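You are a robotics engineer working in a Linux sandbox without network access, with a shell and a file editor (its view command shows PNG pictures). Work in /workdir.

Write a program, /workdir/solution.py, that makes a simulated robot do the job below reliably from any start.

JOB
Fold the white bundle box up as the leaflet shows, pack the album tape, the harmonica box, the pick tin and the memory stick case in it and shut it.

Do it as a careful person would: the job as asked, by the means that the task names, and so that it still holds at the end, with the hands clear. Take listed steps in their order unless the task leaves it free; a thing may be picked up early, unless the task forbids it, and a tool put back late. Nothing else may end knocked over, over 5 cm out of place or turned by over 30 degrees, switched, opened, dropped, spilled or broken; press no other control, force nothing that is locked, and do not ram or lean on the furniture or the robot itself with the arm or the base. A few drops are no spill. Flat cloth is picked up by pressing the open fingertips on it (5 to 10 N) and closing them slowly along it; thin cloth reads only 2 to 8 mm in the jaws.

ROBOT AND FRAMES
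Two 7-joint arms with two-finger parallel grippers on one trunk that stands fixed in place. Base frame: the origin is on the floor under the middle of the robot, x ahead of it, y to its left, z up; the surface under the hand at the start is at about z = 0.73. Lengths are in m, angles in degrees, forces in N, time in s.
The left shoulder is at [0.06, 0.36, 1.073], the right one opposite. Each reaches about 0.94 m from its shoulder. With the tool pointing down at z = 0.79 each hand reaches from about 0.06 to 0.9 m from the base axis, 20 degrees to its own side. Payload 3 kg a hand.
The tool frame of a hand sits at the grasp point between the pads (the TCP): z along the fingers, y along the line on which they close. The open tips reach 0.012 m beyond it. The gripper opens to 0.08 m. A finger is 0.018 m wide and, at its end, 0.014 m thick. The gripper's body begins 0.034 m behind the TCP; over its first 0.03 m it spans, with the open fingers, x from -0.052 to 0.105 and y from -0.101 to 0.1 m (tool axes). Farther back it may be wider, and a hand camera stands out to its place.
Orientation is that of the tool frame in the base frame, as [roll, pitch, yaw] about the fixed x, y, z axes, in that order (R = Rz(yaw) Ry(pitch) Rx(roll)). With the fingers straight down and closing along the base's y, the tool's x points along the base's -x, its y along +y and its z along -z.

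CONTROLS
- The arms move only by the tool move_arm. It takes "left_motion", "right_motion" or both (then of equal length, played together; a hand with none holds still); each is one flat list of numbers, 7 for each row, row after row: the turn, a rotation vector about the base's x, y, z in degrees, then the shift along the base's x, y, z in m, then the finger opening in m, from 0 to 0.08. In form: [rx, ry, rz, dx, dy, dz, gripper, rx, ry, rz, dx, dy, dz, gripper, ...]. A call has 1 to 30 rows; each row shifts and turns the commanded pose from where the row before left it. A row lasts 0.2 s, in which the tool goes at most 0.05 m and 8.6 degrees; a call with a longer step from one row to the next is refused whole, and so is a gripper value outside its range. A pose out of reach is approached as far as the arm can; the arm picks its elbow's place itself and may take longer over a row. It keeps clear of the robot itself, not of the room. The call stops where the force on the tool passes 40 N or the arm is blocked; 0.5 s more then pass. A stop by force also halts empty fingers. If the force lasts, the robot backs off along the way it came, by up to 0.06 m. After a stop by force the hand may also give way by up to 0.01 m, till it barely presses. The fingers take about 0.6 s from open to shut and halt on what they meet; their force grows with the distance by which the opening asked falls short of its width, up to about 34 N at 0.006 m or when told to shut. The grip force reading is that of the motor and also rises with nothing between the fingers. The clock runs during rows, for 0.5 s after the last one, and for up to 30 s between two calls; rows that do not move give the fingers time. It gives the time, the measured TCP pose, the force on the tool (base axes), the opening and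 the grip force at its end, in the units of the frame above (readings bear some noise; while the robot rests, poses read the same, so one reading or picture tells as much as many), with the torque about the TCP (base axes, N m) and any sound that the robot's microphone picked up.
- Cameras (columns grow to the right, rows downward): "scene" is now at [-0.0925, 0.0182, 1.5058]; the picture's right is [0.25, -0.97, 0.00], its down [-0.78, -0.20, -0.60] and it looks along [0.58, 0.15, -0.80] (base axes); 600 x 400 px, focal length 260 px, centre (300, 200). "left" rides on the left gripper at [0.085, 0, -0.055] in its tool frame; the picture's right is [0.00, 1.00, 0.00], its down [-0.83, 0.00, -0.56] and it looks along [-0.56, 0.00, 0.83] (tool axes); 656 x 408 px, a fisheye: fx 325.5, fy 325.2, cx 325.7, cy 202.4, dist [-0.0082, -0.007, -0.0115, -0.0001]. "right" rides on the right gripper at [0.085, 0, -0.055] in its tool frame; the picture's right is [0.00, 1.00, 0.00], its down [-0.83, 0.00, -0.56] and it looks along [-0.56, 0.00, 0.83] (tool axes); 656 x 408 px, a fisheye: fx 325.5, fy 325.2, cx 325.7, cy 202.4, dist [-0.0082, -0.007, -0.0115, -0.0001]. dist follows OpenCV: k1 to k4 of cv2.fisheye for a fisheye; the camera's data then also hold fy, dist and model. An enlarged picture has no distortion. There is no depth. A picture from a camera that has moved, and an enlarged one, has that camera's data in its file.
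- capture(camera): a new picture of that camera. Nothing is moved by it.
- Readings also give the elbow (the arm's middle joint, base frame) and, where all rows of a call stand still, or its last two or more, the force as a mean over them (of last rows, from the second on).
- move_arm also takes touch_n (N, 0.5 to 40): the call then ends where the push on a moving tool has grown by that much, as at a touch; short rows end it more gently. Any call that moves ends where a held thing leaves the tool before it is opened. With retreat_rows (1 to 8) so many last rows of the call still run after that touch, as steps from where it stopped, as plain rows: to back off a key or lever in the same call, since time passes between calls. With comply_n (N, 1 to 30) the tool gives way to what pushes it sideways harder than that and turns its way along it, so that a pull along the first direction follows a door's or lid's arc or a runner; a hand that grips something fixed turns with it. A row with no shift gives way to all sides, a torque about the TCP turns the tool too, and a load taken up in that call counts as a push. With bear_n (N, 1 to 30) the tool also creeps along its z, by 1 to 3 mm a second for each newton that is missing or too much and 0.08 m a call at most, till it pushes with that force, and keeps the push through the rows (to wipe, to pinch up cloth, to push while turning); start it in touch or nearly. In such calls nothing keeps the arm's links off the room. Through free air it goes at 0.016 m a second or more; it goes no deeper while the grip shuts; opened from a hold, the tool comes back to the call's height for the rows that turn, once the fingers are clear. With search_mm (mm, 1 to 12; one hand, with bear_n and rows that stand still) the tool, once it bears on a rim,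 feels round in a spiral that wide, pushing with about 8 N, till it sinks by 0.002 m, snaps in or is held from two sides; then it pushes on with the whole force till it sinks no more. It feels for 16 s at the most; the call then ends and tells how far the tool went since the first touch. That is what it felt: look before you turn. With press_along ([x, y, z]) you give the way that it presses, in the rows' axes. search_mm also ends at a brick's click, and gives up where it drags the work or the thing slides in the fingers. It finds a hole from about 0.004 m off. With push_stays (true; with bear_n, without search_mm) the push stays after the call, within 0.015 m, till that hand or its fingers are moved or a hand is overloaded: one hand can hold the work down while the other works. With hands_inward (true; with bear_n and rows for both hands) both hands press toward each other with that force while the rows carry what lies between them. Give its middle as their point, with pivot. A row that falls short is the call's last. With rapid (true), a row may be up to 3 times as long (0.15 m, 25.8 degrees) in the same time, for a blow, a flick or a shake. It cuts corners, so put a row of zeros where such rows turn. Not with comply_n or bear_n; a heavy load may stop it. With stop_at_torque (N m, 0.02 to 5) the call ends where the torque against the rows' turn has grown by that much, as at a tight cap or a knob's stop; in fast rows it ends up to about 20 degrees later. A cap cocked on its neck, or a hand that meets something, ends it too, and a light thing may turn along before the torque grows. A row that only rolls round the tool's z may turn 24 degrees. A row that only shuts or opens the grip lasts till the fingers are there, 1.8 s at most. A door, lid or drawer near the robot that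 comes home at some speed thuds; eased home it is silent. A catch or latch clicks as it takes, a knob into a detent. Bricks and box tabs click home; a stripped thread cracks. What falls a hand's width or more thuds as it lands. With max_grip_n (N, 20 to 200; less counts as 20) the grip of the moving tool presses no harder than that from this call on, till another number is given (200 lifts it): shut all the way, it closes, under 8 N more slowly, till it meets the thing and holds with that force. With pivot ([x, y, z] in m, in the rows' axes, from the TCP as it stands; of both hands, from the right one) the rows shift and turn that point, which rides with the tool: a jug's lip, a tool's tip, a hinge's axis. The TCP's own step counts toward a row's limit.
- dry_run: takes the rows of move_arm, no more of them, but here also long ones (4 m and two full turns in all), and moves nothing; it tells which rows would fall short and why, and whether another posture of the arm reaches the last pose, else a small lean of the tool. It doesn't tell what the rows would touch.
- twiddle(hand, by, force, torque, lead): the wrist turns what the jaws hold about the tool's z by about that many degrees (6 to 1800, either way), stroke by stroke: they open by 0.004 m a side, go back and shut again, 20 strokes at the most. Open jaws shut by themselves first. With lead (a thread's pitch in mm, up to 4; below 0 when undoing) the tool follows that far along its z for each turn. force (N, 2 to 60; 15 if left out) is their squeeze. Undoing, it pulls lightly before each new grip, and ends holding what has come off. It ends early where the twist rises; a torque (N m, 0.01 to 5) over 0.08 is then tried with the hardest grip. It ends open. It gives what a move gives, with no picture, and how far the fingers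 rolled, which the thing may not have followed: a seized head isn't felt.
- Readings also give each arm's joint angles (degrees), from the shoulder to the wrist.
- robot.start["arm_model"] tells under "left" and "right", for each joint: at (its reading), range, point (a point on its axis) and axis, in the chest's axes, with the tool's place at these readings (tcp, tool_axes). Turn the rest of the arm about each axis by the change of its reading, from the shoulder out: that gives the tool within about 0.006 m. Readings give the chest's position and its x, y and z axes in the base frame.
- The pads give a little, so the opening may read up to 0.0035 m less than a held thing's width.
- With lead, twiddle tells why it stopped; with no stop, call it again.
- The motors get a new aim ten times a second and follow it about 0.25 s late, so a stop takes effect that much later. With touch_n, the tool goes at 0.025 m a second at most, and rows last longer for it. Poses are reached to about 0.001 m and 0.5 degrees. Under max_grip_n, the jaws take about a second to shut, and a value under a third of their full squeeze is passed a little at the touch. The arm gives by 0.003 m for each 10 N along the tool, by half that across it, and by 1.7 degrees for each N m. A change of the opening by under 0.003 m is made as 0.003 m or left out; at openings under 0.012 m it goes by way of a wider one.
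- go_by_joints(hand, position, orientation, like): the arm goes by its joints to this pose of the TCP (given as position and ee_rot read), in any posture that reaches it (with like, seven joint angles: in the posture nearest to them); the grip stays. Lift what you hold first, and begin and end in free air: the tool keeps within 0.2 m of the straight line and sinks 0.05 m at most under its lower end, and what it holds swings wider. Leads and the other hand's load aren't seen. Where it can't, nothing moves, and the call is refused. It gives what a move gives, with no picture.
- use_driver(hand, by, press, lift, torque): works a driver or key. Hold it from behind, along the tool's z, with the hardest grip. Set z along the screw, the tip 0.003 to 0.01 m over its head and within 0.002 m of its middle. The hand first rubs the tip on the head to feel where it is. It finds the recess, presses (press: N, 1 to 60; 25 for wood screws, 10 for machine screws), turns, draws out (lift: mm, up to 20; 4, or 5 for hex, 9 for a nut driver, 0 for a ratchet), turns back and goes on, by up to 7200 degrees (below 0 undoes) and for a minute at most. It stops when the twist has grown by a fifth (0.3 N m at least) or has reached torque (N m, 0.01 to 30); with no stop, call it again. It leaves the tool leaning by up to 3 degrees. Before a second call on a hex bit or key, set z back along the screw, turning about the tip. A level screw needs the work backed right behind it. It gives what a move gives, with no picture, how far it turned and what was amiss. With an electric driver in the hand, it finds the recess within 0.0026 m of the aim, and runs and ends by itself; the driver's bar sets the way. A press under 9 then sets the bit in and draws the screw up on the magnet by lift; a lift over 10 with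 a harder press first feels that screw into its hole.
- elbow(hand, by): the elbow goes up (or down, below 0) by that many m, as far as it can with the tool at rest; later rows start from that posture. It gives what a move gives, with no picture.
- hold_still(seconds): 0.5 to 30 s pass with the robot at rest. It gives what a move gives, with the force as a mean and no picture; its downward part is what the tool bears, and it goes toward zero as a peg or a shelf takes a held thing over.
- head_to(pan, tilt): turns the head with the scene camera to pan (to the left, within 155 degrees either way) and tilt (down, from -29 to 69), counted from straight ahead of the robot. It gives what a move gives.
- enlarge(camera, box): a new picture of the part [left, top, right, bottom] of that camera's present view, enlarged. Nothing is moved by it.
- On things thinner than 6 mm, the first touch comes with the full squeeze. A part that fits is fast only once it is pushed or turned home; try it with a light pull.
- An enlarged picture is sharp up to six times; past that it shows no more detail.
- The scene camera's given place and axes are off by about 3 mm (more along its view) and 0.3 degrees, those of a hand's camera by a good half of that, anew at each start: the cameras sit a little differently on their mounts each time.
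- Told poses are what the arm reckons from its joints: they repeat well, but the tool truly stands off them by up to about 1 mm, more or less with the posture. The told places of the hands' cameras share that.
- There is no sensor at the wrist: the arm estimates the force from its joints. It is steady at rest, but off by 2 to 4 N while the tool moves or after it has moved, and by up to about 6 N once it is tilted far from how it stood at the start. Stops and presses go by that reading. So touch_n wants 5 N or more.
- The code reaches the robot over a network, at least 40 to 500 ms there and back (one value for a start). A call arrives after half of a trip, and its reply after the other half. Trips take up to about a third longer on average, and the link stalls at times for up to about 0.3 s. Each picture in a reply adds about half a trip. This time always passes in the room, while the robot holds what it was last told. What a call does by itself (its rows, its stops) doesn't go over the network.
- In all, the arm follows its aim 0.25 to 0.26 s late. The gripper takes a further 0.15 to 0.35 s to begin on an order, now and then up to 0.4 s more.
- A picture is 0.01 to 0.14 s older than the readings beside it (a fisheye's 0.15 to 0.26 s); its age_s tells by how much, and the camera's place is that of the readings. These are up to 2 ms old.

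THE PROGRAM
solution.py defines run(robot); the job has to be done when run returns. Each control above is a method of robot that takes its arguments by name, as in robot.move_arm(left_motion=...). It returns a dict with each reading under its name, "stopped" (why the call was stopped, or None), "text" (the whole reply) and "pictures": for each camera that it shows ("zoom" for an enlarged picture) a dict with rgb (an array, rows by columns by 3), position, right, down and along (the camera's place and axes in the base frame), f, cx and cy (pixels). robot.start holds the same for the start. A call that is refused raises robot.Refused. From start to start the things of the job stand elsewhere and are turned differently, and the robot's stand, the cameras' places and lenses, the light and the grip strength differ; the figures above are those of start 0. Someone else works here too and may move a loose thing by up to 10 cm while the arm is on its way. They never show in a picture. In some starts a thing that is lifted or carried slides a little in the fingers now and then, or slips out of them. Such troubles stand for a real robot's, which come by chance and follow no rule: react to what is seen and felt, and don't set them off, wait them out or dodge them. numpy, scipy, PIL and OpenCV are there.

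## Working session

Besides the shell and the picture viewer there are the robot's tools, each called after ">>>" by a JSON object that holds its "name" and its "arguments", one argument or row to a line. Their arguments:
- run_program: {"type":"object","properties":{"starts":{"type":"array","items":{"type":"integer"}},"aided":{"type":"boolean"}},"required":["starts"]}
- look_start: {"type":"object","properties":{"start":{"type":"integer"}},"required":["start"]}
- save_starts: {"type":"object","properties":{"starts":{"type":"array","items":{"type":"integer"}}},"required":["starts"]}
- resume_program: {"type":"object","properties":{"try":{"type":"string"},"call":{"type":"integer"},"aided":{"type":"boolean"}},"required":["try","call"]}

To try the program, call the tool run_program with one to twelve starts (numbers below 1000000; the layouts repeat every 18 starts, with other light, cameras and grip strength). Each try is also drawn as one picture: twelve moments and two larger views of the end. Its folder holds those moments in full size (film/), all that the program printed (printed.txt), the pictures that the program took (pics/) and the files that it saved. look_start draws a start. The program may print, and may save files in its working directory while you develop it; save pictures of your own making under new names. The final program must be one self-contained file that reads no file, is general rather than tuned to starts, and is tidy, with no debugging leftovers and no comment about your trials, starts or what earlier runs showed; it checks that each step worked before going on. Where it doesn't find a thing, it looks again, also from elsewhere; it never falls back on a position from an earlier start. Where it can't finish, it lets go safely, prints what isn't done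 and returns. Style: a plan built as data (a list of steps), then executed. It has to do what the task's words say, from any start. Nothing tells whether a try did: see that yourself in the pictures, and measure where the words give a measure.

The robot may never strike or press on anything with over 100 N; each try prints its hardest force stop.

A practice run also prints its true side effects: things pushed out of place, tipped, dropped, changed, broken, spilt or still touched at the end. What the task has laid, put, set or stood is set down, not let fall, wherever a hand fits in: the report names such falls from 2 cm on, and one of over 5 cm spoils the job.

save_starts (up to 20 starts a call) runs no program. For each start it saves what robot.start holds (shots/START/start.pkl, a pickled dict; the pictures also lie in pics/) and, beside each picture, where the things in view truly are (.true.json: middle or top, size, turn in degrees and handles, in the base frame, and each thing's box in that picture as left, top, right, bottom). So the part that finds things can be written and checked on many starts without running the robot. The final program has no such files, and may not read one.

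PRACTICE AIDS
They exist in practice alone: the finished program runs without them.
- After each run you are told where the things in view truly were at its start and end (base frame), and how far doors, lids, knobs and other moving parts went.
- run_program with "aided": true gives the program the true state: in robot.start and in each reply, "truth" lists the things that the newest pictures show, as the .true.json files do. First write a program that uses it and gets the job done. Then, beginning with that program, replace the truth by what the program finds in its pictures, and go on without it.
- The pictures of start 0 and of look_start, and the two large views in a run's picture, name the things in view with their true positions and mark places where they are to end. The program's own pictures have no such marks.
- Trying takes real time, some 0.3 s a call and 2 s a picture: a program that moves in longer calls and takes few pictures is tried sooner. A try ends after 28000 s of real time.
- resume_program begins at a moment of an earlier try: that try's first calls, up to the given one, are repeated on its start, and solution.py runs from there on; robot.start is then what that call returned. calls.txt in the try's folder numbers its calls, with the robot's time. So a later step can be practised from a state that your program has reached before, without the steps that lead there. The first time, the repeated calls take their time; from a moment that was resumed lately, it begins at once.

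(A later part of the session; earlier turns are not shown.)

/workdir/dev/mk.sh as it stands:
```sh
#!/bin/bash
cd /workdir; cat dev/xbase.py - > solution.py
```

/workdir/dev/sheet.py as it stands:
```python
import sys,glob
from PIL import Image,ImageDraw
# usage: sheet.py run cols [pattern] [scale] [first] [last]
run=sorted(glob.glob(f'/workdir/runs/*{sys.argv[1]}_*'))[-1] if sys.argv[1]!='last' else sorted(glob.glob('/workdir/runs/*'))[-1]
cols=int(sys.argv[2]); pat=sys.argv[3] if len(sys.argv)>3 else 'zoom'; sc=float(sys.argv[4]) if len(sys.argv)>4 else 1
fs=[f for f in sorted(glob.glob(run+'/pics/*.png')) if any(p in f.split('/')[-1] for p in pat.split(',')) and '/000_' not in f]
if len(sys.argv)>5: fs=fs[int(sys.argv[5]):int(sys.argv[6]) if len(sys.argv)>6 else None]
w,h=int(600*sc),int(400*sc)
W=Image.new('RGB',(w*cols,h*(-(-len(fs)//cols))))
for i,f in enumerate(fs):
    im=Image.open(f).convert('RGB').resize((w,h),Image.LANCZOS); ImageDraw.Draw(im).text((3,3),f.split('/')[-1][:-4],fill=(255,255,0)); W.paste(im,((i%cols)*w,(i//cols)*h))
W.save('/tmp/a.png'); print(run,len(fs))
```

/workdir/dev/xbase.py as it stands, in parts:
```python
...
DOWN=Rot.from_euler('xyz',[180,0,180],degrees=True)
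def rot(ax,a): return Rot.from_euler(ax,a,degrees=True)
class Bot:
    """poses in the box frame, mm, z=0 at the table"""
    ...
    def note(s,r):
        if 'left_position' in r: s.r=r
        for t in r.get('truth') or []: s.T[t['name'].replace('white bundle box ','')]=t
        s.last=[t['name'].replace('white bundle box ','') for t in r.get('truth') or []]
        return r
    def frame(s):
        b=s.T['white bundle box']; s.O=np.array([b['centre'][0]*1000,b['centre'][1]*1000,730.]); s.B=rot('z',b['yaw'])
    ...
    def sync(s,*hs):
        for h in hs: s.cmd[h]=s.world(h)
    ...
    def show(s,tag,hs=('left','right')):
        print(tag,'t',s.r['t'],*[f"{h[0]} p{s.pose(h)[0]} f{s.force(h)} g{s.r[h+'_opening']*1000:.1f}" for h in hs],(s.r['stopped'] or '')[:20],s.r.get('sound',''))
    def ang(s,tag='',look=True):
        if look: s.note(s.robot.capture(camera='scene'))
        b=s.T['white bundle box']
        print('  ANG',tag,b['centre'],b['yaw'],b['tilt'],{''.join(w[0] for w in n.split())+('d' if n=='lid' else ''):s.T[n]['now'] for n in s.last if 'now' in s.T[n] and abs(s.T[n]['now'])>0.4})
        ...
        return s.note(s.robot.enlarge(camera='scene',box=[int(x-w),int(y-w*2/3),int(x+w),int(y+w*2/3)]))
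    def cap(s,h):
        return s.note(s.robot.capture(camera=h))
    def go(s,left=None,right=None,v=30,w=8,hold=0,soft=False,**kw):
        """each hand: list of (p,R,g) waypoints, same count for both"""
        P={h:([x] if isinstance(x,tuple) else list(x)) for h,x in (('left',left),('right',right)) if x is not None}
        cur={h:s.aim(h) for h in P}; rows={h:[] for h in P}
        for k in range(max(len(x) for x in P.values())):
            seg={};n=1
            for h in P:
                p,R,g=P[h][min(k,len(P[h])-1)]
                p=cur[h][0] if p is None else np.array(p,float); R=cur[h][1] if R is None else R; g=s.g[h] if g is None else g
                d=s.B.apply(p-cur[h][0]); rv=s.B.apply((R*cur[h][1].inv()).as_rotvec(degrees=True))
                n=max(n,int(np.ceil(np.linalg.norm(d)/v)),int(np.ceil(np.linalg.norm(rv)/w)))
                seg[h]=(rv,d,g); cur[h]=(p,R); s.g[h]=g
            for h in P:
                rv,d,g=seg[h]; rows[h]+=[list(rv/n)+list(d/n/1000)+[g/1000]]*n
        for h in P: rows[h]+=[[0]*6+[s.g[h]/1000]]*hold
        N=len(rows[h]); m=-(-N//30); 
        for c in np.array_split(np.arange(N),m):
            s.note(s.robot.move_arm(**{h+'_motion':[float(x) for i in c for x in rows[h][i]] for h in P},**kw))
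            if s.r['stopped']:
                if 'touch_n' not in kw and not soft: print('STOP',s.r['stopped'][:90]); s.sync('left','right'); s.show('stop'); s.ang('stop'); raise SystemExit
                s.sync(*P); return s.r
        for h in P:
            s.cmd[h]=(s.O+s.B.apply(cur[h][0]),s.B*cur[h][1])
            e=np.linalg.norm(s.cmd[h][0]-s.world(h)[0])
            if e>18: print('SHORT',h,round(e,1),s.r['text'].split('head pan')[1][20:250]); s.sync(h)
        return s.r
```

>>> {"name": "run_program", "arguments": {
  "starts": [0],
  "aided": true
}}

```text
start 0: the program ran to its end; ended at 64 s after 23 calls; force stops 0; side effects: bundle is still touched; picture: runs/015_start0/film.png
truly, at the start (base frame, m): white bundle box middle [0.558, 0.235, 0.731], turned 19.0 degrees; album tape middle [0.609, -0.096, 0.773], turned -91.0 degrees; white bundle box inside top [0.558, 0.236, 0.733], turned 19.0 degrees; harmonica box middle [0.519, -0.094, 0.751], turned -91.0 degrees; pick tin middle [0.435, -0.041, 0.748], turned -91.0 degrees; memory stick case middle [0.433, -0.136, 0.747], turned -91.0 degrees; bundle goods board middle [0.514, -0.093, 0.742], turned -91.0 degrees; white bundle box back wall middle [0.522, 0.341, 0.731], turned to -0.0 degrees (shut 90.0, open 0.0); white bundle box right back ear middle [0.647, 0.383, 0.731], turned to 0.0 degrees (shut 90.0, open 0.0); white bundle box right side middle [0.683, 0.278, 0.731], turned to 0.0 degrees (shut 90.0, open 0.0); white bundle box lid middle [0.487, 0.442, 0.731], turned to 0.0 degrees (shut 90.0, open 0.0); white bundle box left back ear middle [0.397, 0.298, 0.731], turned to 0.0 degrees (shut 90.0, open 0.0); white bundle box right lid wing middle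 [0.602, 0.485, 0.731], turned to 0.0 degrees (shut 90.0, open 0.0); white bundle box left side middle [0.433, 0.192, 0.731], turned to 0.0 degrees (shut 90.0, open 0.0); white bundle box front wall middle [0.595, 0.128, 0.731], turned to -0.0 degrees (shut 90.0, open 0.0); white bundle box left lid wing middle [0.371, 0.406, 0.731], turned to 0.0 degrees (shut 90.0, open 0.0)
truly, at the end (base frame, m): white bundle box middle [0.567, 0.236, 0.731], turned 17.0 degrees; album tape middle [0.609, -0.096, 0.773], turned -91.0 degrees; white bundle box inside top [0.567, 0.238, 0.733], turned 17.0 degrees; harmonica box middle [0.519, -0.094, 0.751], turned -91.0 degrees; pick tin middle [0.435, -0.041, 0.748], turned -91.0 degrees; memory stick case middle [0.433, -0.136, 0.747], turned -91.0 degrees; white bundle box left side middle [0.441, 0.198, 0.733], turned to 3.3 degrees (shut 90.0, open 0.0); white bundle box front wall middle [0.6, 0.128, 0.732], turned to 0.0 degrees (shut 90.0, open 0.0); white bundle box left back ear middle [0.409, 0.305, 0.733], turned to 0.0 degrees (shut 90.0, open 0.0); white bundle box wall top middle [0.608, 0.101, 0.732], turned to -0.0 degrees (shut 90.0, open 0.0); white bundle box right side middle [0.694, 0.274, 0.732], turned to 0.1 degrees (shut 90.0, open 0.0); white bundle box inner wall middle [0.616, 0.074, 0.732], turned to -0.0 degrees (shut 90.0, open 0.0); white bundle box back wall middle [0.535, 0.343, 0.731], turned to 0.0 degrees (shut 90.0, open 0.0); white bundle box right front ear middle [0.726, 0.166, 0.732], turned to 0.0 degrees (shut 90.0, open 0.0); white bundle box left front ear middle [0.473, 0.09, 0.733], turned to 0.0 degrees (shut 90.0, open 0.0); white bundle box right back ear middle [0.662, 0.381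, 0.732], turned to 0.1 degrees (shut 90.0, open 0.0)
truly, parts that move: white bundle box back wall turns from 90 (shut) to 0 (open) degrees: -0 at the start, -0 to -0 on the way, 0 at the end; white bundle box right back ear turns from 90 (shut) to 0 (open) degrees: 0 at the start, 0 to 0.1 on the way, 0.1 at the end; white bundle box right side turns from 90 (shut) to 0 (open) degrees: 0 at the start, 0 to 0.1 on the way, 0.1 at the end; white bundle box lid turns from 90 (shut) to 0 (open) degrees: 0 at the start, 0 to 0 on the way, 0 at the end; white bundle box left back ear turns from 90 (shut) to 0 (open) degrees: 0 at the start, 0 to 0.1 on the way, 0 at the end; white bundle box right lid wing turns from 90 (shut) to 0 (open) degrees: 0 at the start, 0 to 0 on the way, 0 at the end; white bundle box left side turns from 90 (shut) to 0 (open) degrees: 0 at the start, 0 to 17.3 on the way, 3.3 at the end; white bundle box front wall turns from 90 (shut) to 0 (open) degrees: -0 at the start, -0 to -0 on the way, 0 at the end
down t 9.1 l p[-185.9   49.6   24.7] f[1.2 0.1 0.6] g0.0 r p[ 20.4 -30.4  17.3] f[-6.2 -3.5 17.7] g80.0  
outer t 11.8 l p[-179.3   49.4   12.8] f[ 1.  -1.   3.4] g0.0 r p[ 20.6 -30.4  17.3] f[-5.6 -3.3 17.4] g80.0  
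edge t 15.4 l p[-162.3   51.2   13. ] f[-11.7   1.9   4.1] g0.0 r p[ 23.5 -31.6  17.4] f[ 4.2 -3.7 15.3] g79.5  
30 t 17.1 l p[-157.8   51.7   26.9] f[-7.1  2.9 -2.9] g0.0 r p[ 24.6 -31.6  17.3] f[ 7.5 -2.6 14.3] g79.4  
  ANG 30 [0.568, 0.236, 0.731] 17.0 0 {'ls': 17.3}
50 t 19.0 l p[-146.9   49.5   33.6] f[-0.3 -0.8 -0.1] g0.0 r p[ 23.8 -31.7  17.4] f[ 3.9 -3.5 15. ] g79.4  
  ANG 50 [0.568, 0.236, 0.731] 17.0 0 {'ls': 3.2}
free t 22.1 l p[-179.4   49.9   24.9] f[ 0.6 -0.4 -0.4] g0.0 r p[ 23.7 -31.6  17.4] f[ 3.5 -4.  15.5] g79.4  
  ANG free [0.568, 0.236, 0.731] 17.0 0 {'ls': 3.2}
90 t 26.5 l p[-124.5   49.8   38.6] f[-0.2 -0.2 -0.6] g0.0 r p[ 23.7 -31.6  17.4] f[ 3.7 -3.8 15.4] g79.4  
  ANG 90 [0.568, 0.236, 0.731] 17.0 0 {'ls': 3.2}
free t 30.8 l p[-180.    50.2   25.2] f[0.1 0.6 0. ] g0.0 r p[ 23.6 -31.6  17.4] f[ 3.4 -4.  15.5] g79.4  
  ANG free [0.568, 0.236, 0.731] 17.0 0 {'ls': 3.2}
  ANG wait [0.567, 0.236, 0.731] 17.0 0 {'ls': 3.3}
120 t 47.2 l p[-101.2   49.9   34.8] f[-1.1 -0.2  0.2] g0.0 r p[ 23.5 -31.5  17.4] f[ 3.4 -3.6 15.6] g79.5  
  ANG 120 [0.567, 0.236, 0.731] 17.0 0 {'ls': 3.3}
free t 52.5 l p[-179.4   49.7   25.2] f[ 2.   0.  -0.8] g0.0 r p[ 23.4 -31.4  17.4] f[ 3.2 -3.9 15.5] g79.5  
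  ANG free [0.567, 0.236, 0.731] 17.0 0 {'ls': 3.3}
  ANG wait [0.567, 0.236, 0.731] 17.0 0 {'ls': 3.3}
```

```bash
cd /workdir; python3 dev/sheet.py last 4 left 0.6
```

```text
/workdir/runs/015_start0 7
```

View /tmp/a.png

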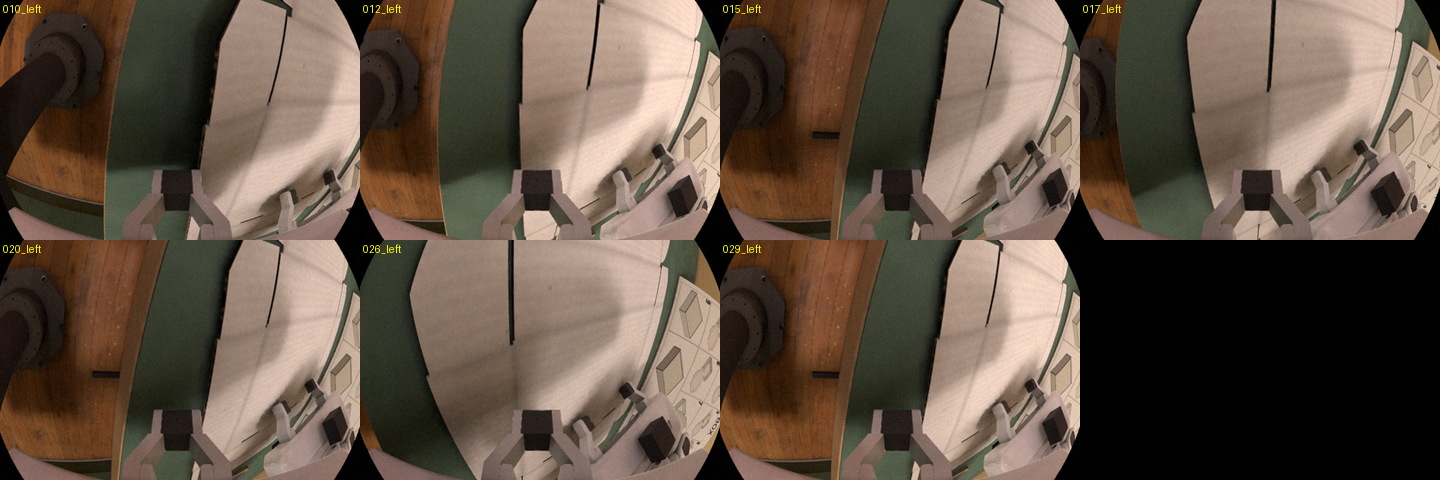

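```bash
cd /workdir; dev/mk.sh <<'E'
def run(robot):
    b=Bot(robot); b.frame()
    R0=rot('z',-90)*DOWN    # camera toward +v, tool y = +u
    H=rot('x',25)*rot('z',90)*DOWN
    b.go(left=[((-185,120,200),R0,0),((-185,20,120),R0,0)],right=[((20,-150,200),H,80),((20,-30,120),H,80)])
    b.go(left=[((-185,20,25),R0,0)],right=[((20,-30,25),H,80)])
    b.go(right=[((20,-30,5),H,80)],v=2,hold=2); b.show('down')
    off=(0,13,12.5)
    def at(a,r,t=-2,z=0):
        R=rot('y',-t)*R0
        a=np.radians(a); return (np.array([-106.5-r*np.cos(a),20,z+r*np.sin(a)])-R.apply(off),R,0)
    def rep(t): b.show(t); b.cap('left'); b.ang(t,False)
    b.go(left=[at(0,60,z=5),at(0,60,z=.3)],v=2,hold=2); b.show('outer')
    b.go(left=[at(0,53,z=.3),at(0,39,z=1)],v=2,hold=2); b.show('edge')
    b.go(left=[at(10,39),at(20,38,0),at(33,36,0)],v=5); rep('lift')
    b.go(left=[at(20,55,0),at(0,55,z=1)],v=3); rep('free')
    b.go(left=[at(0,42,z=1),at(10,39),at(30,35,0),at(60,30,0)],v=3); rep('lift2')
    b.go(left=[at(30,45,0),at(20,55,0),at(0,55,z=1)],v=3); rep('free')
    b.go(left=[at(0,44,z=1),at(10,39,5),at(30,33,15),at(60,30,25),at(90,33,30)],v=4,hold=2); rep('90')
    b.go(left=[at(60,35,25),at(30,35,25),at(20,60,25)],v=5,hold=2); rep('free')
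    robot.hold_still(seconds=10); b.ang('wait')
    b.go(left=[at(20,45,25),at(30,35,25),at(60,35,25),at(90,35,30),at(125,40,35)],v=5,hold=2); rep('120')
    b.go(left=[at(90,35,30),at(60,35,25),at(30,35,25),at(20,60,25)],v=5,hold=2); rep('free')
    robot.hold_still(seconds=10); b.ang('wait')
E
```

```text
(no output)
```

>>> {"name": "run_program", "arguments": {
  "starts": [0],
  "aided": true
}}

```text
start 0: the program ran to its end; ended at 17 s after 7 calls; force stops 1, the hardest at 40 N; side effects: bundle is still touched; picture: runs/016_start0/film.png
truly, at the start (base frame, m): white bundle box middle [0.558, 0.235, 0.731], turned 19.0 degrees; album tape middle [0.609, -0.096, 0.773], turned -91.0 degrees; white bundle box inside top [0.558, 0.236, 0.733], turned 19.0 degrees; harmonica box middle [0.519, -0.094, 0.751], turned -91.0 degrees; pick tin middle [0.435, -0.041, 0.748], turned -91.0 degrees; memory stick case middle [0.433, -0.136, 0.747], turned -91.0 degrees; bundle goods board middle [0.514, -0.093, 0.742], turned -91.0 degrees; white bundle box back wall middle [0.522, 0.341, 0.731], turned to -0.0 degrees (shut 90.0, open 0.0); white bundle box right back ear middle [0.647, 0.383, 0.731], turned to 0.0 degrees (shut 90.0, open 0.0); white bundle box right side middle [0.683, 0.278, 0.731], turned to 0.0 degrees (shut 90.0, open 0.0); white bundle box lid middle [0.487, 0.442, 0.731], turned to 0.0 degrees (shut 90.0, open 0.0); white bundle box left back ear middle [0.397, 0.298, 0.731], turned to 0.0 degrees (shut 90.0, open 0.0); white bundle box right lid wing middle [0.602, 0.485, 0.731], turned to 0.0 degrees (shut 90.0, open 0.0); white bundle box left side middle [0.433, 0.192, 0.731], turned to 0.0 degrees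 (shut 90.0, open 0.0); white bundle box front wall middle [0.595, 0.128, 0.731], turned to -0.0 degrees (shut 90.0, open 0.0); white bundle box left lid wing middle [0.371, 0.406, 0.731], turned to 0.0 degrees (shut 90.0, open 0.0)
truly, at the end (base frame, m): white bundle box middle [0.566, 0.236, 0.731], turned 18.0 degrees; album tape middle [0.609, -0.096, 0.773], turned -91.0 degrees; white bundle box inside top [0.565, 0.238, 0.733], turned 18.0 degrees; harmonica box middle [0.519, -0.094, 0.751], turned -91.0 degrees; pick tin middle [0.435, -0.041, 0.748], turned -91.0 degrees; memory stick case middle [0.433, -0.136, 0.747], turned -91.0 degrees; white bundle box left side middle [0.44, 0.196, 0.732], turned to 0.3 degrees (shut 90.0, open 0.0); white bundle box front wall middle [0.6, 0.13, 0.732], turned to 0.1 degrees (shut 90.0, open 0.0); white bundle box left back ear middle [0.406, 0.302, 0.732], turned to 0.1 degrees (shut 90.0, open 0.0); white bundle box wall top middle [0.609, 0.102, 0.732], turned to -0.0 degrees (shut 90.0, open 0.0); white bundle box right side middle [0.692, 0.277, 0.732], turned to 0.0 degrees (shut 90.0, open 0.0); white bundle box left front ear middle [0.475, 0.089, 0.732], turned to 0.0 degrees (shut 90.0, open 0.0); white bundle box inner wall middle [0.618, 0.075, 0.732], turned to -0.0 degrees (shut 90.0, open 0.0); white bundle box right front ear middle [0.726, 0.17, 0.732], turned to 0.0 degrees (shut 90.0, open 0.0); white bundle box back wall middle [0.531, 0.343, 0.731], turned to 0.0 degrees (shut 90.0, open 0.0); white bundle box right back ear middle [0.657, 0.383, 0.732], turned to 0.0 degrees (shut 90.0, open 0.0)
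truly, parts that move: white bundle box back wall turns from 90 (shut) to 0 (open) degrees: -0 at the start, -0 to -0 on the way, 0 at the end; white bundle box right back ear turns from 90 (shut) to 0 (open) degrees: 0 at the start, 0 to 0 on the way, 0 at the end; white bundle box right side turns from 90 (shut) to 0 (open) degrees: 0 at the start, 0 to 0 on the way, 0 at the end; white bundle box lid turns from 90 (shut) to 0 (open) degrees: 0 at the start, 0 to 0 on the way, 0 at the end; white bundle box left back ear turns from 90 (shut) to 0 (open) degrees: 0 at the start, 0 to 0.1 on the way, 0.1 at the end; white bundle box right lid wing turns from 90 (shut) to 0 (open) degrees: 0 at the start, 0 to 0 on the way, 0 at the end; white bundle box left side turns from 90 (shut) to 0 (open) degrees: 0 at the start, 0 to 0.5 on the way, 0.3 at the end; white bundle box front wall turns from 90 (shut) to 0 (open) degrees: -0 at the start, -0 to 0.1 on the way, 0.1 at the end
down t 9.1 l p[-185.7   20.1   24.8] f[1.2 0.1 0.5] g0.0 r p[ 20.2 -30.4  17.3] f[-8.  -4.  22.4] g80.0  
outer t 11.9 l p[-179.5   19.6   12.9] f[ 0.9 -0.8  1.1] g0.0 r p[ 20.3 -30.4  17.3] f[-7.7 -3.7 22.3] g80.0  
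edge t 15.4 l p[-163.1   20.9   13.5] f[-13.5   1.7   3.9] g0.0 r p[ 24.5 -30.9  17.4] f[ 6.3 -0.6 18.1] g79.7  
STOP stopped in row 3 (right hand): the force on the tool passed its limit at 40 N (the reading
stop t 16.6 l p[-161.8   21.    13.6] f[ 0.5  0.  -0.4] g0.0 r p[ 24.5 -31.7  17.5] f[ 0.3 -1.5  2.4] g80.0 stopped in row 3 (ri 
  ANG stop [0.566, 0.236, 0.731] 18.0 0 {}
```

```bash
cd /workdir; python3 dev/sheet.py last 4 left 0.6
```

```text
Traceback (most recent call last):
    fh = fp.fileno()
         ^^^^^^^^^
AttributeError: '_idat' object has no attribute 'fileno'

During handling of the above exception, another exception occurred:

Traceback (most recent call last):
  File "/workdir/dev/sheet.py", line 12, in <module>
    W.save('/tmp/a.png'); print(run,len(fs))
    ~~~~~~^^^^^^^^^^^^^^
ValueError: cannot write empty image
```

View /tmp/a.png

```bash
cd /workdir; sed -i 's/^w,h=int/if not fs: Image.new("RGB",(20,20)).save("\/tmp\/a.png"); sys.exit("no pictures")\nw,h=int/' dev/sheet.py; dev/mk.sh <<'E'
def run(robot):
    b=Bot(robot); b.frame()
    R0=rot('z',-90)*DOWN    # camera toward +v, tool y = +u
    H=rot('x',25)*rot('z',90)*DOWN
    b.go(left=[((-185,120,200),R0,0),((-185,0,120),R0,0)],right=[((20,-150,200),H,80),((20,-20,120),H,80)])
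    b.go(left=[((-185,0,25),R0,0)],right=[((20,-20,25),H,80)])
    b.go(right=[((20,-20,7),H,80)],v=2,hold=2); b.show('down')
    off=(0,13,12.5)
    def at(a,r,t=-2,z=0):
        R=rot('y',-t)*R0
        a=np.radians(a); return (np.array([-106.5-r*np.cos(a),0,z+r*np.sin(a)])-R.apply(off),R,0)
    def rep(t): b.show(t); b.cap('left'); b.ang(t,False)
    b.go(left=[at(0,60,z=5),at(0,60,z=.3)],v=2,hold=2); b.show('outer')
    b.go(left=[at(0,52,z=.3)],v=2); b.show('edge')
    U=[float(x) for x in b.B.apply([1,0,0])]
    b.note(robot.move_arm(left_motion=[0]*7*5,bear_n=8,press_along=U)); b.show('bear'); print(b.r['text'].split('head pan')[1])
    for k in range(4):
        b.note(robot.move_arm(left_motion=[0,0,0,0,0,0.002,0]*4,bear_n=8,press_along=U)); rep('lift')
    b.sync('left')
    b.go(left=[at(30,45,0),at(20,55,0),at(0,55,z=1)],v=3); rep('free')
    b.go(left=[at(0,44,z=1),at(10,39,5),at(30,33,15),at(60,30,25),at(90,33,30)],v=4,hold=2); rep('90')
    b.go(left=[at(60,35,25),at(30,35,25),at(20,60,25)],v=5,hold=2); rep('free')
    robot.hold_still(seconds=10); b.ang('wait')
    b.go(left=[at(20,45,25),at(30,35,25),at(60,35,25),at(90,35,30),at(125,40,35)],v=5,hold=2); rep('120')
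    b.go(left=[at(90,35,30),at(60,35,25),at(30,35,25),at(20,60,25)],v=5,hold=2); rep('free')
    robot.hold_still(seconds=10); b.ang('wait')
E
```

```text
(no output)
```

>>> {"name": "run_program", "arguments": {
  "starts": [0],
  "aided": true
}}

```text
start 0: the program ran to its end; ended at 25 s after 16 calls; force stops 1, the hardest at 46 N; side effects: bundle is still touched; picture: runs/017_start0/film.png
truly, at the start (base frame, m): white bundle box middle [0.558, 0.235, 0.731], turned 19.0 degrees; album tape middle [0.609, -0.096, 0.773], turned -91.0 degrees; white bundle box inside top [0.558, 0.236, 0.733], turned 19.0 degrees; harmonica box middle [0.519, -0.094, 0.751], turned -91.0 degrees; pick tin middle [0.435, -0.041, 0.748], turned -91.0 degrees; memory stick case middle [0.433, -0.136, 0.747], turned -91.0 degrees; bundle goods board middle [0.514, -0.093, 0.742], turned -91.0 degrees; white bundle box back wall middle [0.522, 0.341, 0.731], turned to -0.0 degrees (shut 90.0, open 0.0); white bundle box right back ear middle [0.647, 0.383, 0.731], turned to 0.0 degrees (shut 90.0, open 0.0); white bundle box right side middle [0.683, 0.278, 0.731], turned to 0.0 degrees (shut 90.0, open 0.0); white bundle box lid middle [0.487, 0.442, 0.731], turned to 0.0 degrees (shut 90.0, open 0.0); white bundle box left back ear middle [0.397, 0.298, 0.731], turned to 0.0 degrees (shut 90.0, open 0.0); white bundle box right lid wing middle [0.602, 0.485, 0.731], turned to 0.0 degrees (shut 90.0, open 0.0); white bundle box left side middle [0.433, 0.192, 0.731], turned to 0.0 degrees (shut 90.0, open 0.0); white bundle box front wall middle [0.595, 0.128, 0.731], turned to -0.0 degrees (shut 90.0, open 0.0); white bundle box left lid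 wing middle [0.371, 0.406, 0.731], turned to 0.0 degrees (shut 90.0, open 0.0)
truly, at the end (base frame, m): white bundle box middle [0.56, 0.236, 0.731], turned 19.0 degrees; album tape middle [0.609, -0.096, 0.773], turned -91.0 degrees; white bundle box inside top [0.559, 0.238, 0.733], turned 19.0 degrees; harmonica box middle [0.519, -0.094, 0.751], turned -91.0 degrees; pick tin middle [0.435, -0.041, 0.748], turned -91.0 degrees; memory stick case middle [0.433, -0.136, 0.747], turned -91.0 degrees; white bundle box left side middle [0.435, 0.194, 0.732], turned to 0.0 degrees (shut 90.0, open 0.0); white bundle box front wall middle [0.596, 0.13, 0.732], turned to 0.0 degrees (shut 90.0, open 0.0); white bundle box right side middle [0.685, 0.279, 0.732], turned to 0.0 degrees (shut 90.0, open 0.0); white bundle box left front ear middle [0.471, 0.087, 0.732], turned to 0.0 degrees (shut 90.0, open 0.0); white bundle box wall top middle [0.605, 0.103, 0.732], turned to -0.0 degrees (shut 90.0, open 0.0); white bundle box left back ear middle [0.399, 0.299, 0.732], turned to 0.0 degrees (shut 90.0, open 0.0); white bundle box back wall middle [0.523, 0.343, 0.731], turned to 0.0 degrees (shut 90.0, open 0.0); white bundle box right front ear middle [0.721, 0.173, 0.732], turned to 0.0 degrees (shut 90.0, open 0.0); white bundle box inner wall middle [0.615, 0.076, 0.732], turned to -0.0 degrees (shut 90.0, open 0.0); white bundle box right back ear middle [0.648, 0.385, 0.732], turned to 0.0 degrees (shut 90.0, open 0.0)
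truly, parts that move: white bundle box back wall turns from 90 (shut) to 0 (open) degrees: -0 at the start, -0 to -0 on the way, 0 at the end; white bundle box right back ear turns from 90 (shut) to 0 (open) degrees: 0 at the start, 0 to 0 on the way, 0 at the end; white bundle box right side turns from 90 (shut) to 0 (open) degrees: 0 at the start, 0 to 0 on the way, 0 at the end; white bundle box lid turns from 90 (shut) to 0 (open) degrees: 0 at the start, 0 to 0 on the way, 0 at the end; white bundle box left back ear turns from 90 (shut) to 0 (open) degrees: 0 at the start, 0 to 0 on the way, 0 at the end; white bundle box right lid wing turns from 90 (shut) to 0 (open) degrees: 0 at the start, 0 to 0 on the way, 0 at the end; white bundle box left side turns from 90 (shut) to 0 (open) degrees: 0 at the start, 0 to 0 on the way, 0 at the end; white bundle box front wall turns from 90 (shut) to 0 (open) degrees: -0 at the start, -0 to -0 on the way, 0 at the end
down t 9.4 l p[-185.4   -0.7   24.8] f[1.8 0.2 0.2] g0.0 r p[ 20.5 -20.   17.2] f[-6.3 -4.1 16.9] g80.0  
outer t 12.2 l p[-179.8   -0.3   12.9] f[ 1.3 -0.8  1.6] g0.0 r p[ 20.7 -19.8  17.2] f[-5.8 -3.7 16.6] g80.0  
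edge t 13.7 l p[-172.8   -0.5   13. ] f[ 0.5 -0.3  0.5] g0.0 r p[ 20.7 -19.8  17.2] f[-5.4 -3.5 16.3] g80.0  
bear t 14.8 l p[-172.     0.4   13.3] f[ 0.9 -0.7  0.2] g0.0 r p[ 20.7 -19.8  17.2] f[-4.8 -3.2 15.8] g80.0  
, tilt: [14.2, 53.3]
lift t 15.8 l p[-170.4   -0.1   13.2] f[ 1.4 -0.7 -0.2] g0.0 r p[ 20.8 -19.8  17.2] f[-5.4 -3.6 16.6] g80.0  
  ANG lift [0.559, 0.236, 0.731] 19.0 0 {}
lift t 17.1 l p[-170.3   -0.2   13.3] f[ 1.3 -0.6 -0.4] g0.0 r p[ 20.8 -19.8  17.2] f[-5.3 -3.6 16.4] g80.0  
  ANG lift [0.559, 0.236, 0.731] 19.0 0 {}
lift t 18.4 l p[-170.3   -0.2   13.3] f[ 1.4 -0.7 -0.3] g0.0 r p[ 20.8 -19.7  17.2] f[-5.2 -3.5 16.4] g80.0  
  ANG lift [0.559, 0.236, 0.731] 19.0 0 {}
lift t 19.7 l p[-170.3   -0.2   13.3] f[ 1.4 -0.6 -0.3] g0.0 r p[ 20.8 -19.7  17.2] f[-5.1 -3.5 16.4] g80.0  
  ANG lift [0.559, 0.236, 0.731] 19.0 0 {}
STOP stopped in row 20 (left hand): the force on the tool passed its limit at 46 N (the reading
stop t 24.6 l p[-179.    -0.2   13.1] f[ 2.5 -1.4  0.7] g9.9 r p[ 21.8 -20.2  17.8] f[-0.4 -2.4  2.2] g79.8 stopped in row 20 (l 
  ANG stop [0.56, 0.236, 0.731] 19.0 0 {}
```

```bash
cd /workdir; python3 - <<'E'
s=open('dev/xbase.py').read()
s=s.replace("s.r['text'].split('head pan')[1][20:250]","s.extra()")
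s=s.replace("    def cap(s,h)","    def extra(s):\n        return ' | '.join(l for l in s.r['text'].split('\\n') if not l.startswith(('t:','left_','right_','chest','head pan','left joints allow','right joints allow')))[:400]\n    def cap(s,h)")
open('dev/xbase.py','w').write(s)
E
dev/mk.sh <<'E'
def run(robot):
    b=Bot(robot)
    b.O=np.array([559,236,730.]); b.B=rot('z',19)
    U=[float(x) for x in b.B.apply([1,0,0])]
    print(robot.dry_run(left_motion=[0,0,0,U[0]*.004,U[1]*.004,0,0]*4)['text'])
    print(robot.dry_run(left_motion=[0,0,0,0,0,.004,0]*4)['text'])
    b.note(robot.move_arm(left_motion=[0]*7*5,bear_n=8,press_along=U)); b.show('bear'); print(b.r['text'])
E
```

```text
(no output)
```

>>> {"name": "resume_program", "arguments": {
  "try": "017_start0",
  "call": 6
}}

```text
start 0: the program ran to its end; ended at 16 s after 3 calls; force stops 0; side effects: bundle is still touched; picture: runs/018_start0/film.png
truly, at the start (base frame, m): white bundle box middle [0.558, 0.235, 0.731], turned 19.0 degrees; album tape middle [0.609, -0.096, 0.773], turned -91.0 degrees; white bundle box inside top [0.558, 0.236, 0.733], turned 19.0 degrees; harmonica box middle [0.519, -0.094, 0.751], turned -91.0 degrees; pick tin middle [0.435, -0.041, 0.748], turned -91.0 degrees; memory stick case middle [0.433, -0.136, 0.747], turned -91.0 degrees; bundle goods board middle [0.514, -0.093, 0.742], turned -91.0 degrees; white bundle box back wall middle [0.522, 0.341, 0.731], turned to -0.0 degrees (shut 90.0, open 0.0); white bundle box right back ear middle [0.647, 0.383, 0.731], turned to 0.0 degrees (shut 90.0, open 0.0); white bundle box right side middle [0.683, 0.278, 0.731], turned to 0.0 degrees (shut 90.0, open 0.0); white bundle box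 lid middle [0.487, 0.442, 0.731], turned to 0.0 degrees (shut 90.0, open 0.0); white bundle box left back ear middle [0.397, 0.298, 0.731], turned to 0.0 degrees (shut 90.0, open 0.0); white bundle box right lid wing middle [0.602, 0.485, 0.731], turned to 0.0 degrees (shut 90.0, open 0.0); white bundle box left side middle [0.433, 0.192, 0.731], turned to 0.0 degrees (shut 90.0, open 0.0); white bundle box front wall middle [0.595, 0.128, 0.731], turned to -0.0 degrees (shut 90.0, open 0.0); white bundle box left lid wing middle [0.371, 0.406, 0.731], turned to 0.0 degrees (shut 90.0, open 0.0)
truly, at the end (base frame, m): white bundle box middle [0.559, 0.236, 0.731], turned 19.0 degrees; album tape middle [0.609, -0.096, 0.773], turned -91.0 degrees; white bundle box inside top [0.559, 0.237, 0.733], turned 19.0 degrees; harmonica box middle [0.519, -0.094, 0.751], turned -91.0 degrees; pick tin middle [0.435, -0.041, 0.748], turned -91.0 degrees; memory stick case middle [0.433, -0.136, 0.747], turned -91.0 degrees; white bundle box left side middle [0.434, 0.193, 0.731], turned to 0.0 degrees (shut 90.0, open 0.0); white bundle box front wall middle [0.596, 0.129, 0.731], turned to 0.0 degrees (shut 90.0, open 0.0); white bundle box right side middle [0.684, 0.279, 0.731], turned to 0.0 degrees (shut 90.0, open 0.0); white bundle box left front ear middle [0.471, 0.086, 0.732], turned to 0.0 degrees (shut 90.0, open 0.0); white bundle box left back ear middle [0.398, 0.299, 0.731], turned to 0.0 degrees (shut 90.0, open 0.0); white bundle box wall top middle [0.605, 0.102, 0.732], turned to -0.0 degrees (shut 90.0, open 0.0); white bundle box back wall middle [0.523, 0.342, 0.731], turned to 0.0 degrees (shut 90.0, open 0.0); white bundle box right front ear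 middle [0.721, 0.172, 0.732], turned to 0.0 degrees (shut 90.0, open 0.0); white bundle box inner wall middle [0.614, 0.075, 0.732], turned to -0.0 degrees (shut 90.0, open 0.0); white bundle box right back ear middle [0.648, 0.384, 0.731], turned to 0.0 degrees (shut 90.0, open 0.0)
truly, parts that move: white bundle box back wall turns from 90 (shut) to 0 (open) degrees: -0 at the start, -0 to -0 on the way, 0 at the end; white bundle box right back ear turns from 90 (shut) to 0 (open) degrees: 0 at the start, 0 to 0 on the way, 0 at the end; white bundle box right side turns from 90 (shut) to 0 (open) degrees: 0 at the start, 0 to 0 on the way, 0 at the end; white bundle box lid turns from 90 (shut) to 0 (open) degrees: 0 at the start, 0 to 0 on the way, 0 at the end; white bundle box left back ear turns from 90 (shut) to 0 (open) degrees: 0 at the start, 0 to 0 on the way, 0 at the end; white bundle box right lid wing turns from 90 (shut) to 0 (open) degrees: 0 at the start, 0 to 0 on the way, 0 at the end; white bundle box left side turns from 90 (shut) to 0 (open) degrees: 0 at the start, 0 to 0 on the way, 0 at the end; white bundle box front wall turns from 90 (shut) to 0 (open) degrees: -0 at the start, -0 to -0 on the way, 0 at the end
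left hand would fall short: row 1, 2, 3, 4 (row 1: the arm would meet the other arm; short by 0.004 m and 0.0 degrees; no clear posture reaches the last pose from here; it does with the tool turned by [5.0, -14.0, 0.0] degrees about the base axes)
every row is in reach
bear t 16.2 l p[-172.3   -0.9   13.3] f[ 1.1 -0.7 -0.1] g0.0 r p[ 19.6 -20.3  17.2] f[-5.5 -3.6 16.5] g80.0  
t: 16.2
left_position: [0.3964, 0.1791, 0.7433]
left_ee_rot: [-178.2, 0.3, 108.9]
left_force: [1.3, -0.3, -0.1]
left_moment: [-0.02, 0.08, 0.02]
left_opening: 0.0
left_finger_force: 24.9
left_joint angles: [19.4, 23.2, 5.4, 154.4, -10.6, 3.7, -36.1]
left_elbow: [0.2461, 0.2861, 1.3311]
left hand out of reach, approached as far as the arm can: row 1 (row 1: the arm would meet the robot's body; short by 0.0 m and 0.0 degrees)
right_position: [0.5841, 0.2232, 0.7472]
right_ee_rot: [180.0, 25.1, -71.2]
right_force: [-4.0, -5.2, 16.5]
right_moment: [-0.07, 0.08, 0.0]
right_opening: 0.08
right_finger_force: 0.1
right_joint angles: [28.8, 68.9, 24.2, 67.0, 2.2, 38.0, -74.1]
right_elbow: [0.3258, -0.1749, 1.1171]
left joints allow a turn about the tool's z of: [0.0, 0.0]
chest position: [-0.0005, -0.0001, 1.0731]
chest axes: [[1.0, 0.0, 0.0004], [0.0, 1.0, 0.0002], [-0.0004, -0.0002, 1.0]]
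head pan, tilt: [14.2, 53.3]
```

```bash
cd /workdir; dev/mk.sh <<'E'
def run(robot):
    b=Bot(robot); b.frame()
    R0=rot('z',-90)*DOWN    # camera toward +v, tool y = +u
    H=rot('x',40)*rot('z',-90)*DOWN
    b.go(left=[((-185,120,200),R0,0),((-185,20,120),R0,0)],right=[((20,-150,200),rot('z',-90)*DOWN,80),((30,-20,120),H,80)])
    b.go(left=[((-185,20,25),R0,0)],right=[((30,-20,25),H,80)])
    b.go(right=[((30,-20,6),H,80)],v=2,hold=2); b.show('down')
    off=(0,13,12.5)
    def at(a,r,t=-2,z=0):
        R=rot('y',-t)*rot('x',-5)*R0
        a=np.radians(a); return (np.array([-106.5-r*np.cos(a),20,z+r*np.sin(a)+.5])-R.apply(off),R,0)
    def rep(t): b.show(t); b.cap('left'); b.ang(t,False)
    b.go(left=[at(0,60,z=5),at(0,60,z=.3)],v=2,hold=2); b.show('outer')
    b.go(left=[at(0,52,z=.3)],v=2); b.show('edge')
    U=[float(x) for x in b.B.apply([1,0,0])]
    b.note(robot.move_arm(left_motion=[0]*7*5,bear_n=8,press_along=U)); b.show('bear'); print(b.extra())
    for k in range(4):
        b.note(robot.move_arm(left_motion=[0,0,0,0,0,0.002,0]*4,bear_n=8,press_along=U)); rep('lift'); print(b.extra())
    b.sync('left')
    b.go(left=[at(30,45,0),at(20,55,0),at(0,55,z=2)],v=3); rep('free')
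    b.go(left=[at(0,44,z=2),at(10,39,5,2),at(30,33,15),at(60,30,25),at(90,33,30)],v=4,hold=2); rep('90')
    b.go(left=[at(60,35,25),at(30,35,25),at(20,60,25)],v=5,hold=2); rep('free')
    robot.hold_still(seconds=10); b.ang('wait')
    b.go(left=[at(20,45,25),at(30,35,25),at(60,35,25),at(90,35,30),at(125,40,35)],v=5,hold=2); rep('120')
    b.go(left=[at(90,35,30),at(60,35,25),at(30,35,25),at(20,60,25)],v=5,hold=2); rep('free')
    robot.hold_still(seconds=10); b.ang('wait')
E
```

```text
(no output)
```

>>> {"name": "run_program", "arguments": {
  "starts": [0],
  "aided": true
}}

```text
start 0: the program ran to its end; ended at 29 s after 18 calls; force stops 1, the hardest at 40 N; side effects: bundle is still touched; picture: runs/019_start0/film.png
truly, at the start (base frame, m): white bundle box middle [0.558, 0.235, 0.731], turned 19.0 degrees; album tape middle [0.609, -0.096, 0.773], turned -91.0 degrees; white bundle box inside top [0.558, 0.236, 0.733], turned 19.0 degrees; harmonica box middle [0.519, -0.094, 0.751], turned -91.0 degrees; pick tin middle [0.435, -0.041, 0.748], turned -91.0 degrees; memory stick case middle [0.433, -0.136, 0.747], turned -91.0 degrees; bundle goods board middle [0.514, -0.093, 0.742], turned -91.0 degrees; white bundle box back wall middle [0.522, 0.341, 0.731], turned to -0.0 degrees (shut 90.0, open 0.0); white bundle box right back ear middle [0.647, 0.383, 0.731], turned to 0.0 degrees (shut 90.0, open 0.0); white bundle box right side middle [0.683, 0.278, 0.731], turned to 0.0 degrees (shut 90.0, open 0.0); white bundle box lid middle [0.487, 0.442, 0.731], turned to 0.0 degrees (shut 90.0, open 0.0); white bundle box left back ear middle [0.397, 0.298, 0.731], turned to 0.0 degrees (shut 90.0, open 0.0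); white bundle box right lid wing middle [0.602, 0.485, 0.731], turned to 0.0 degrees (shut 90.0, open 0.0); white bundle box left side middle [0.433, 0.192, 0.731], turned to 0.0 degrees (shut 90.0, open 0.0); white bundle box front wall middle [0.595, 0.128, 0.731], turned to -0.0 degrees (shut 90.0, open 0.0); white bundle box left lid wing middle [0.371, 0.406, 0.731], turned to 0.0 degrees (shut 90.0, open 0.0)
truly, at the end (base frame, m): white bundle box middle [0.566, 0.237, 0.731], turned 18.0 degrees; album tape middle [0.609, -0.096, 0.773], turned -91.0 degrees; white bundle box inside top [0.566, 0.239, 0.733], turned 18.0 degrees; harmonica box middle [0.519, -0.094, 0.751], turned -91.0 degrees; pick tin middle [0.435, -0.041, 0.748], turned -91.0 degrees; memory stick case middle [0.433, -0.136, 0.747], turned -91.0 degrees; white bundle box left side middle [0.44, 0.197, 0.734], turned to 6.7 degrees (shut 90.0, open 0.0); white bundle box front wall middle [0.601, 0.13, 0.732], turned to 0.0 degrees (shut 90.0, open 0.0); white bundle box left back ear middle [0.406, 0.303, 0.734], turned to 0.1 degrees (shut 90.0, open 0.0); white bundle box right side middle [0.692, 0.278, 0.732], turned to 0.2 degrees (shut 90.0, open 0.0); white bundle box wall top middle [0.61, 0.103, 0.732], turned to -0.0 degrees (shut 90.0, open 0.0); white bundle box back wall middle [0.532, 0.344, 0.731], turned to 0.0 degrees (shut 90.0, open 0.0); white bundle box left front ear middle [0.475, 0.09, 0.734], turned to 0.0 degrees (shut 90.0, open 0.0); white bundle box right front ear middle [0.726, 0.171, 0.732], turned to 0.0 degrees (shut 90.0, open 0.0); white bundle box inner wall middle [0.618, 0.076, 0.732], turned to -0.0 degrees (shut 90.0, open 0.0); white bundle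 box right back ear middle [0.657, 0.384, 0.732], turned to 0.1 degrees (shut 90.0, open 0.0)
truly, parts that move: white bundle box back wall turns from 90 (shut) to 0 (open) degrees: -0 at the start, -0 to -0 on the way, 0 at the end; white bundle box right back ear turns from 90 (shut) to 0 (open) degrees: 0 at the start, 0 to 0.1 on the way, 0.1 at the end; white bundle box right side turns from 90 (shut) to 0 (open) degrees: 0 at the start, 0 to 0.2 on the way, 0.2 at the end; white bundle box lid turns from 90 (shut) to 0 (open) degrees: 0 at the start, 0 to 0 on the way, 0 at the end; white bundle box left back ear turns from 90 (shut) to 0 (open) degrees: 0 at the start, 0 to 0.1 on the way, 0.1 at the end; white bundle box right lid wing turns from 90 (shut) to 0 (open) degrees: 0 at the start, 0 to 0 on the way, 0 at the end; white bundle box left side turns from 90 (shut) to 0 (open) degrees: 0 at the start, 0 to 15.6 on the way, 6.7 at the end; white bundle box front wall turns from 90 (shut) to 0 (open) degrees: -0 at the start, -0 to -0 on the way, 0 at the end
down t 8.7 l p[-186.    20.3   24.8] f[ 0.6 -0.8 -0.3] g0.0 r p[ 30.6 -20.4  17.5] f[-6.8 -2.5 19.9] g80.0  
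outer t 11.4 l p[-179.6   21.5   13.9] f[ 0.6 -0.2  1.2] g0.0 r p[ 30.8 -20.3  17.5] f[-6.5 -2.3 19.7] g80.0  
edge t 13.0 l p[-171.8   21.6   13.6] f[ 0.5  0.2 -0.2] g0.0 r p[ 30.8 -20.3  17.5] f[-6.2 -2.3 19.5] g80.0  
bear t 14.7 l p[-166.9   21.7   14. ] f[-6.7  0.6  4.2] g0.0 r p[ 32.5 -20.4  17.5] f[-0.1 -0.5 17.7] g79.8  

lift t 16.3 l p[-165.7   22.1   20. ] f[-5.8  0.1 -2.1] g0.0 r p[ 33.2 -20.6  17.3] f[ 1.3 -0.1 17.6] g79.8  
  ANG lift [0.561, 0.236, 0.731] 19.0 0 {'ls': 6.6}

lift t 18.2 l p[-163.7   22.3   27.4] f[-6.4  0.4 -4. ] g0.0 r p[ 33.5 -20.6  17.3] f[ 2.4  0.2 17.2] g79.8  
  ANG lift [0.562, 0.236, 0.731] 18.0 0 {'ls': 15.6}

lift t 20.1 l p[-159.1   21.6   38. ] f[ 0.9  0.3 -1.3] g0.0 r p[ 33.6 -20.7  17.3] f[ 2.1 -0.3 17.7] g79.8  
  ANG lift [0.562, 0.236, 0.731] 18.0 0 {'ls': 4.2}

lift t 22.0 l p[-147.    21.    45.6] f[ 0.9  0.5 -1.5] g0.0 r p[ 33.6 -20.7  17.3] f[ 2.3 -0.1 17.3] g79.8  
  ANG lift [0.562, 0.236, 0.731] 18.0 0 {'ls': 4.2}

free t 26.5 l p[-174.4   21.    16.2] f[ 0.8 -0.4 -1. ] g0.0 r p[ 33.6 -20.7  17.3] f[ 2.9  0.8 16.8] g79.8  
  ANG free [0.562, 0.236, 0.731] 18.0 0 {'ls': 4.2}
STOP stopped in row 7 (right hand): the force on the tool passed its limit at 40 N (the reading
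stop t 28.9 l p[-163.5   22.1   19.4] f[ 0.9  1.1 -0.5] g0.0 r p[ 34.1 -20.8  17.7] f[ 0.8 -1.4 -0.4] g80.0 stopped in row 7 (ri 
  ANG stop [0.566, 0.237, 0.731] 18.0 0 {'ls': 6.7}
```

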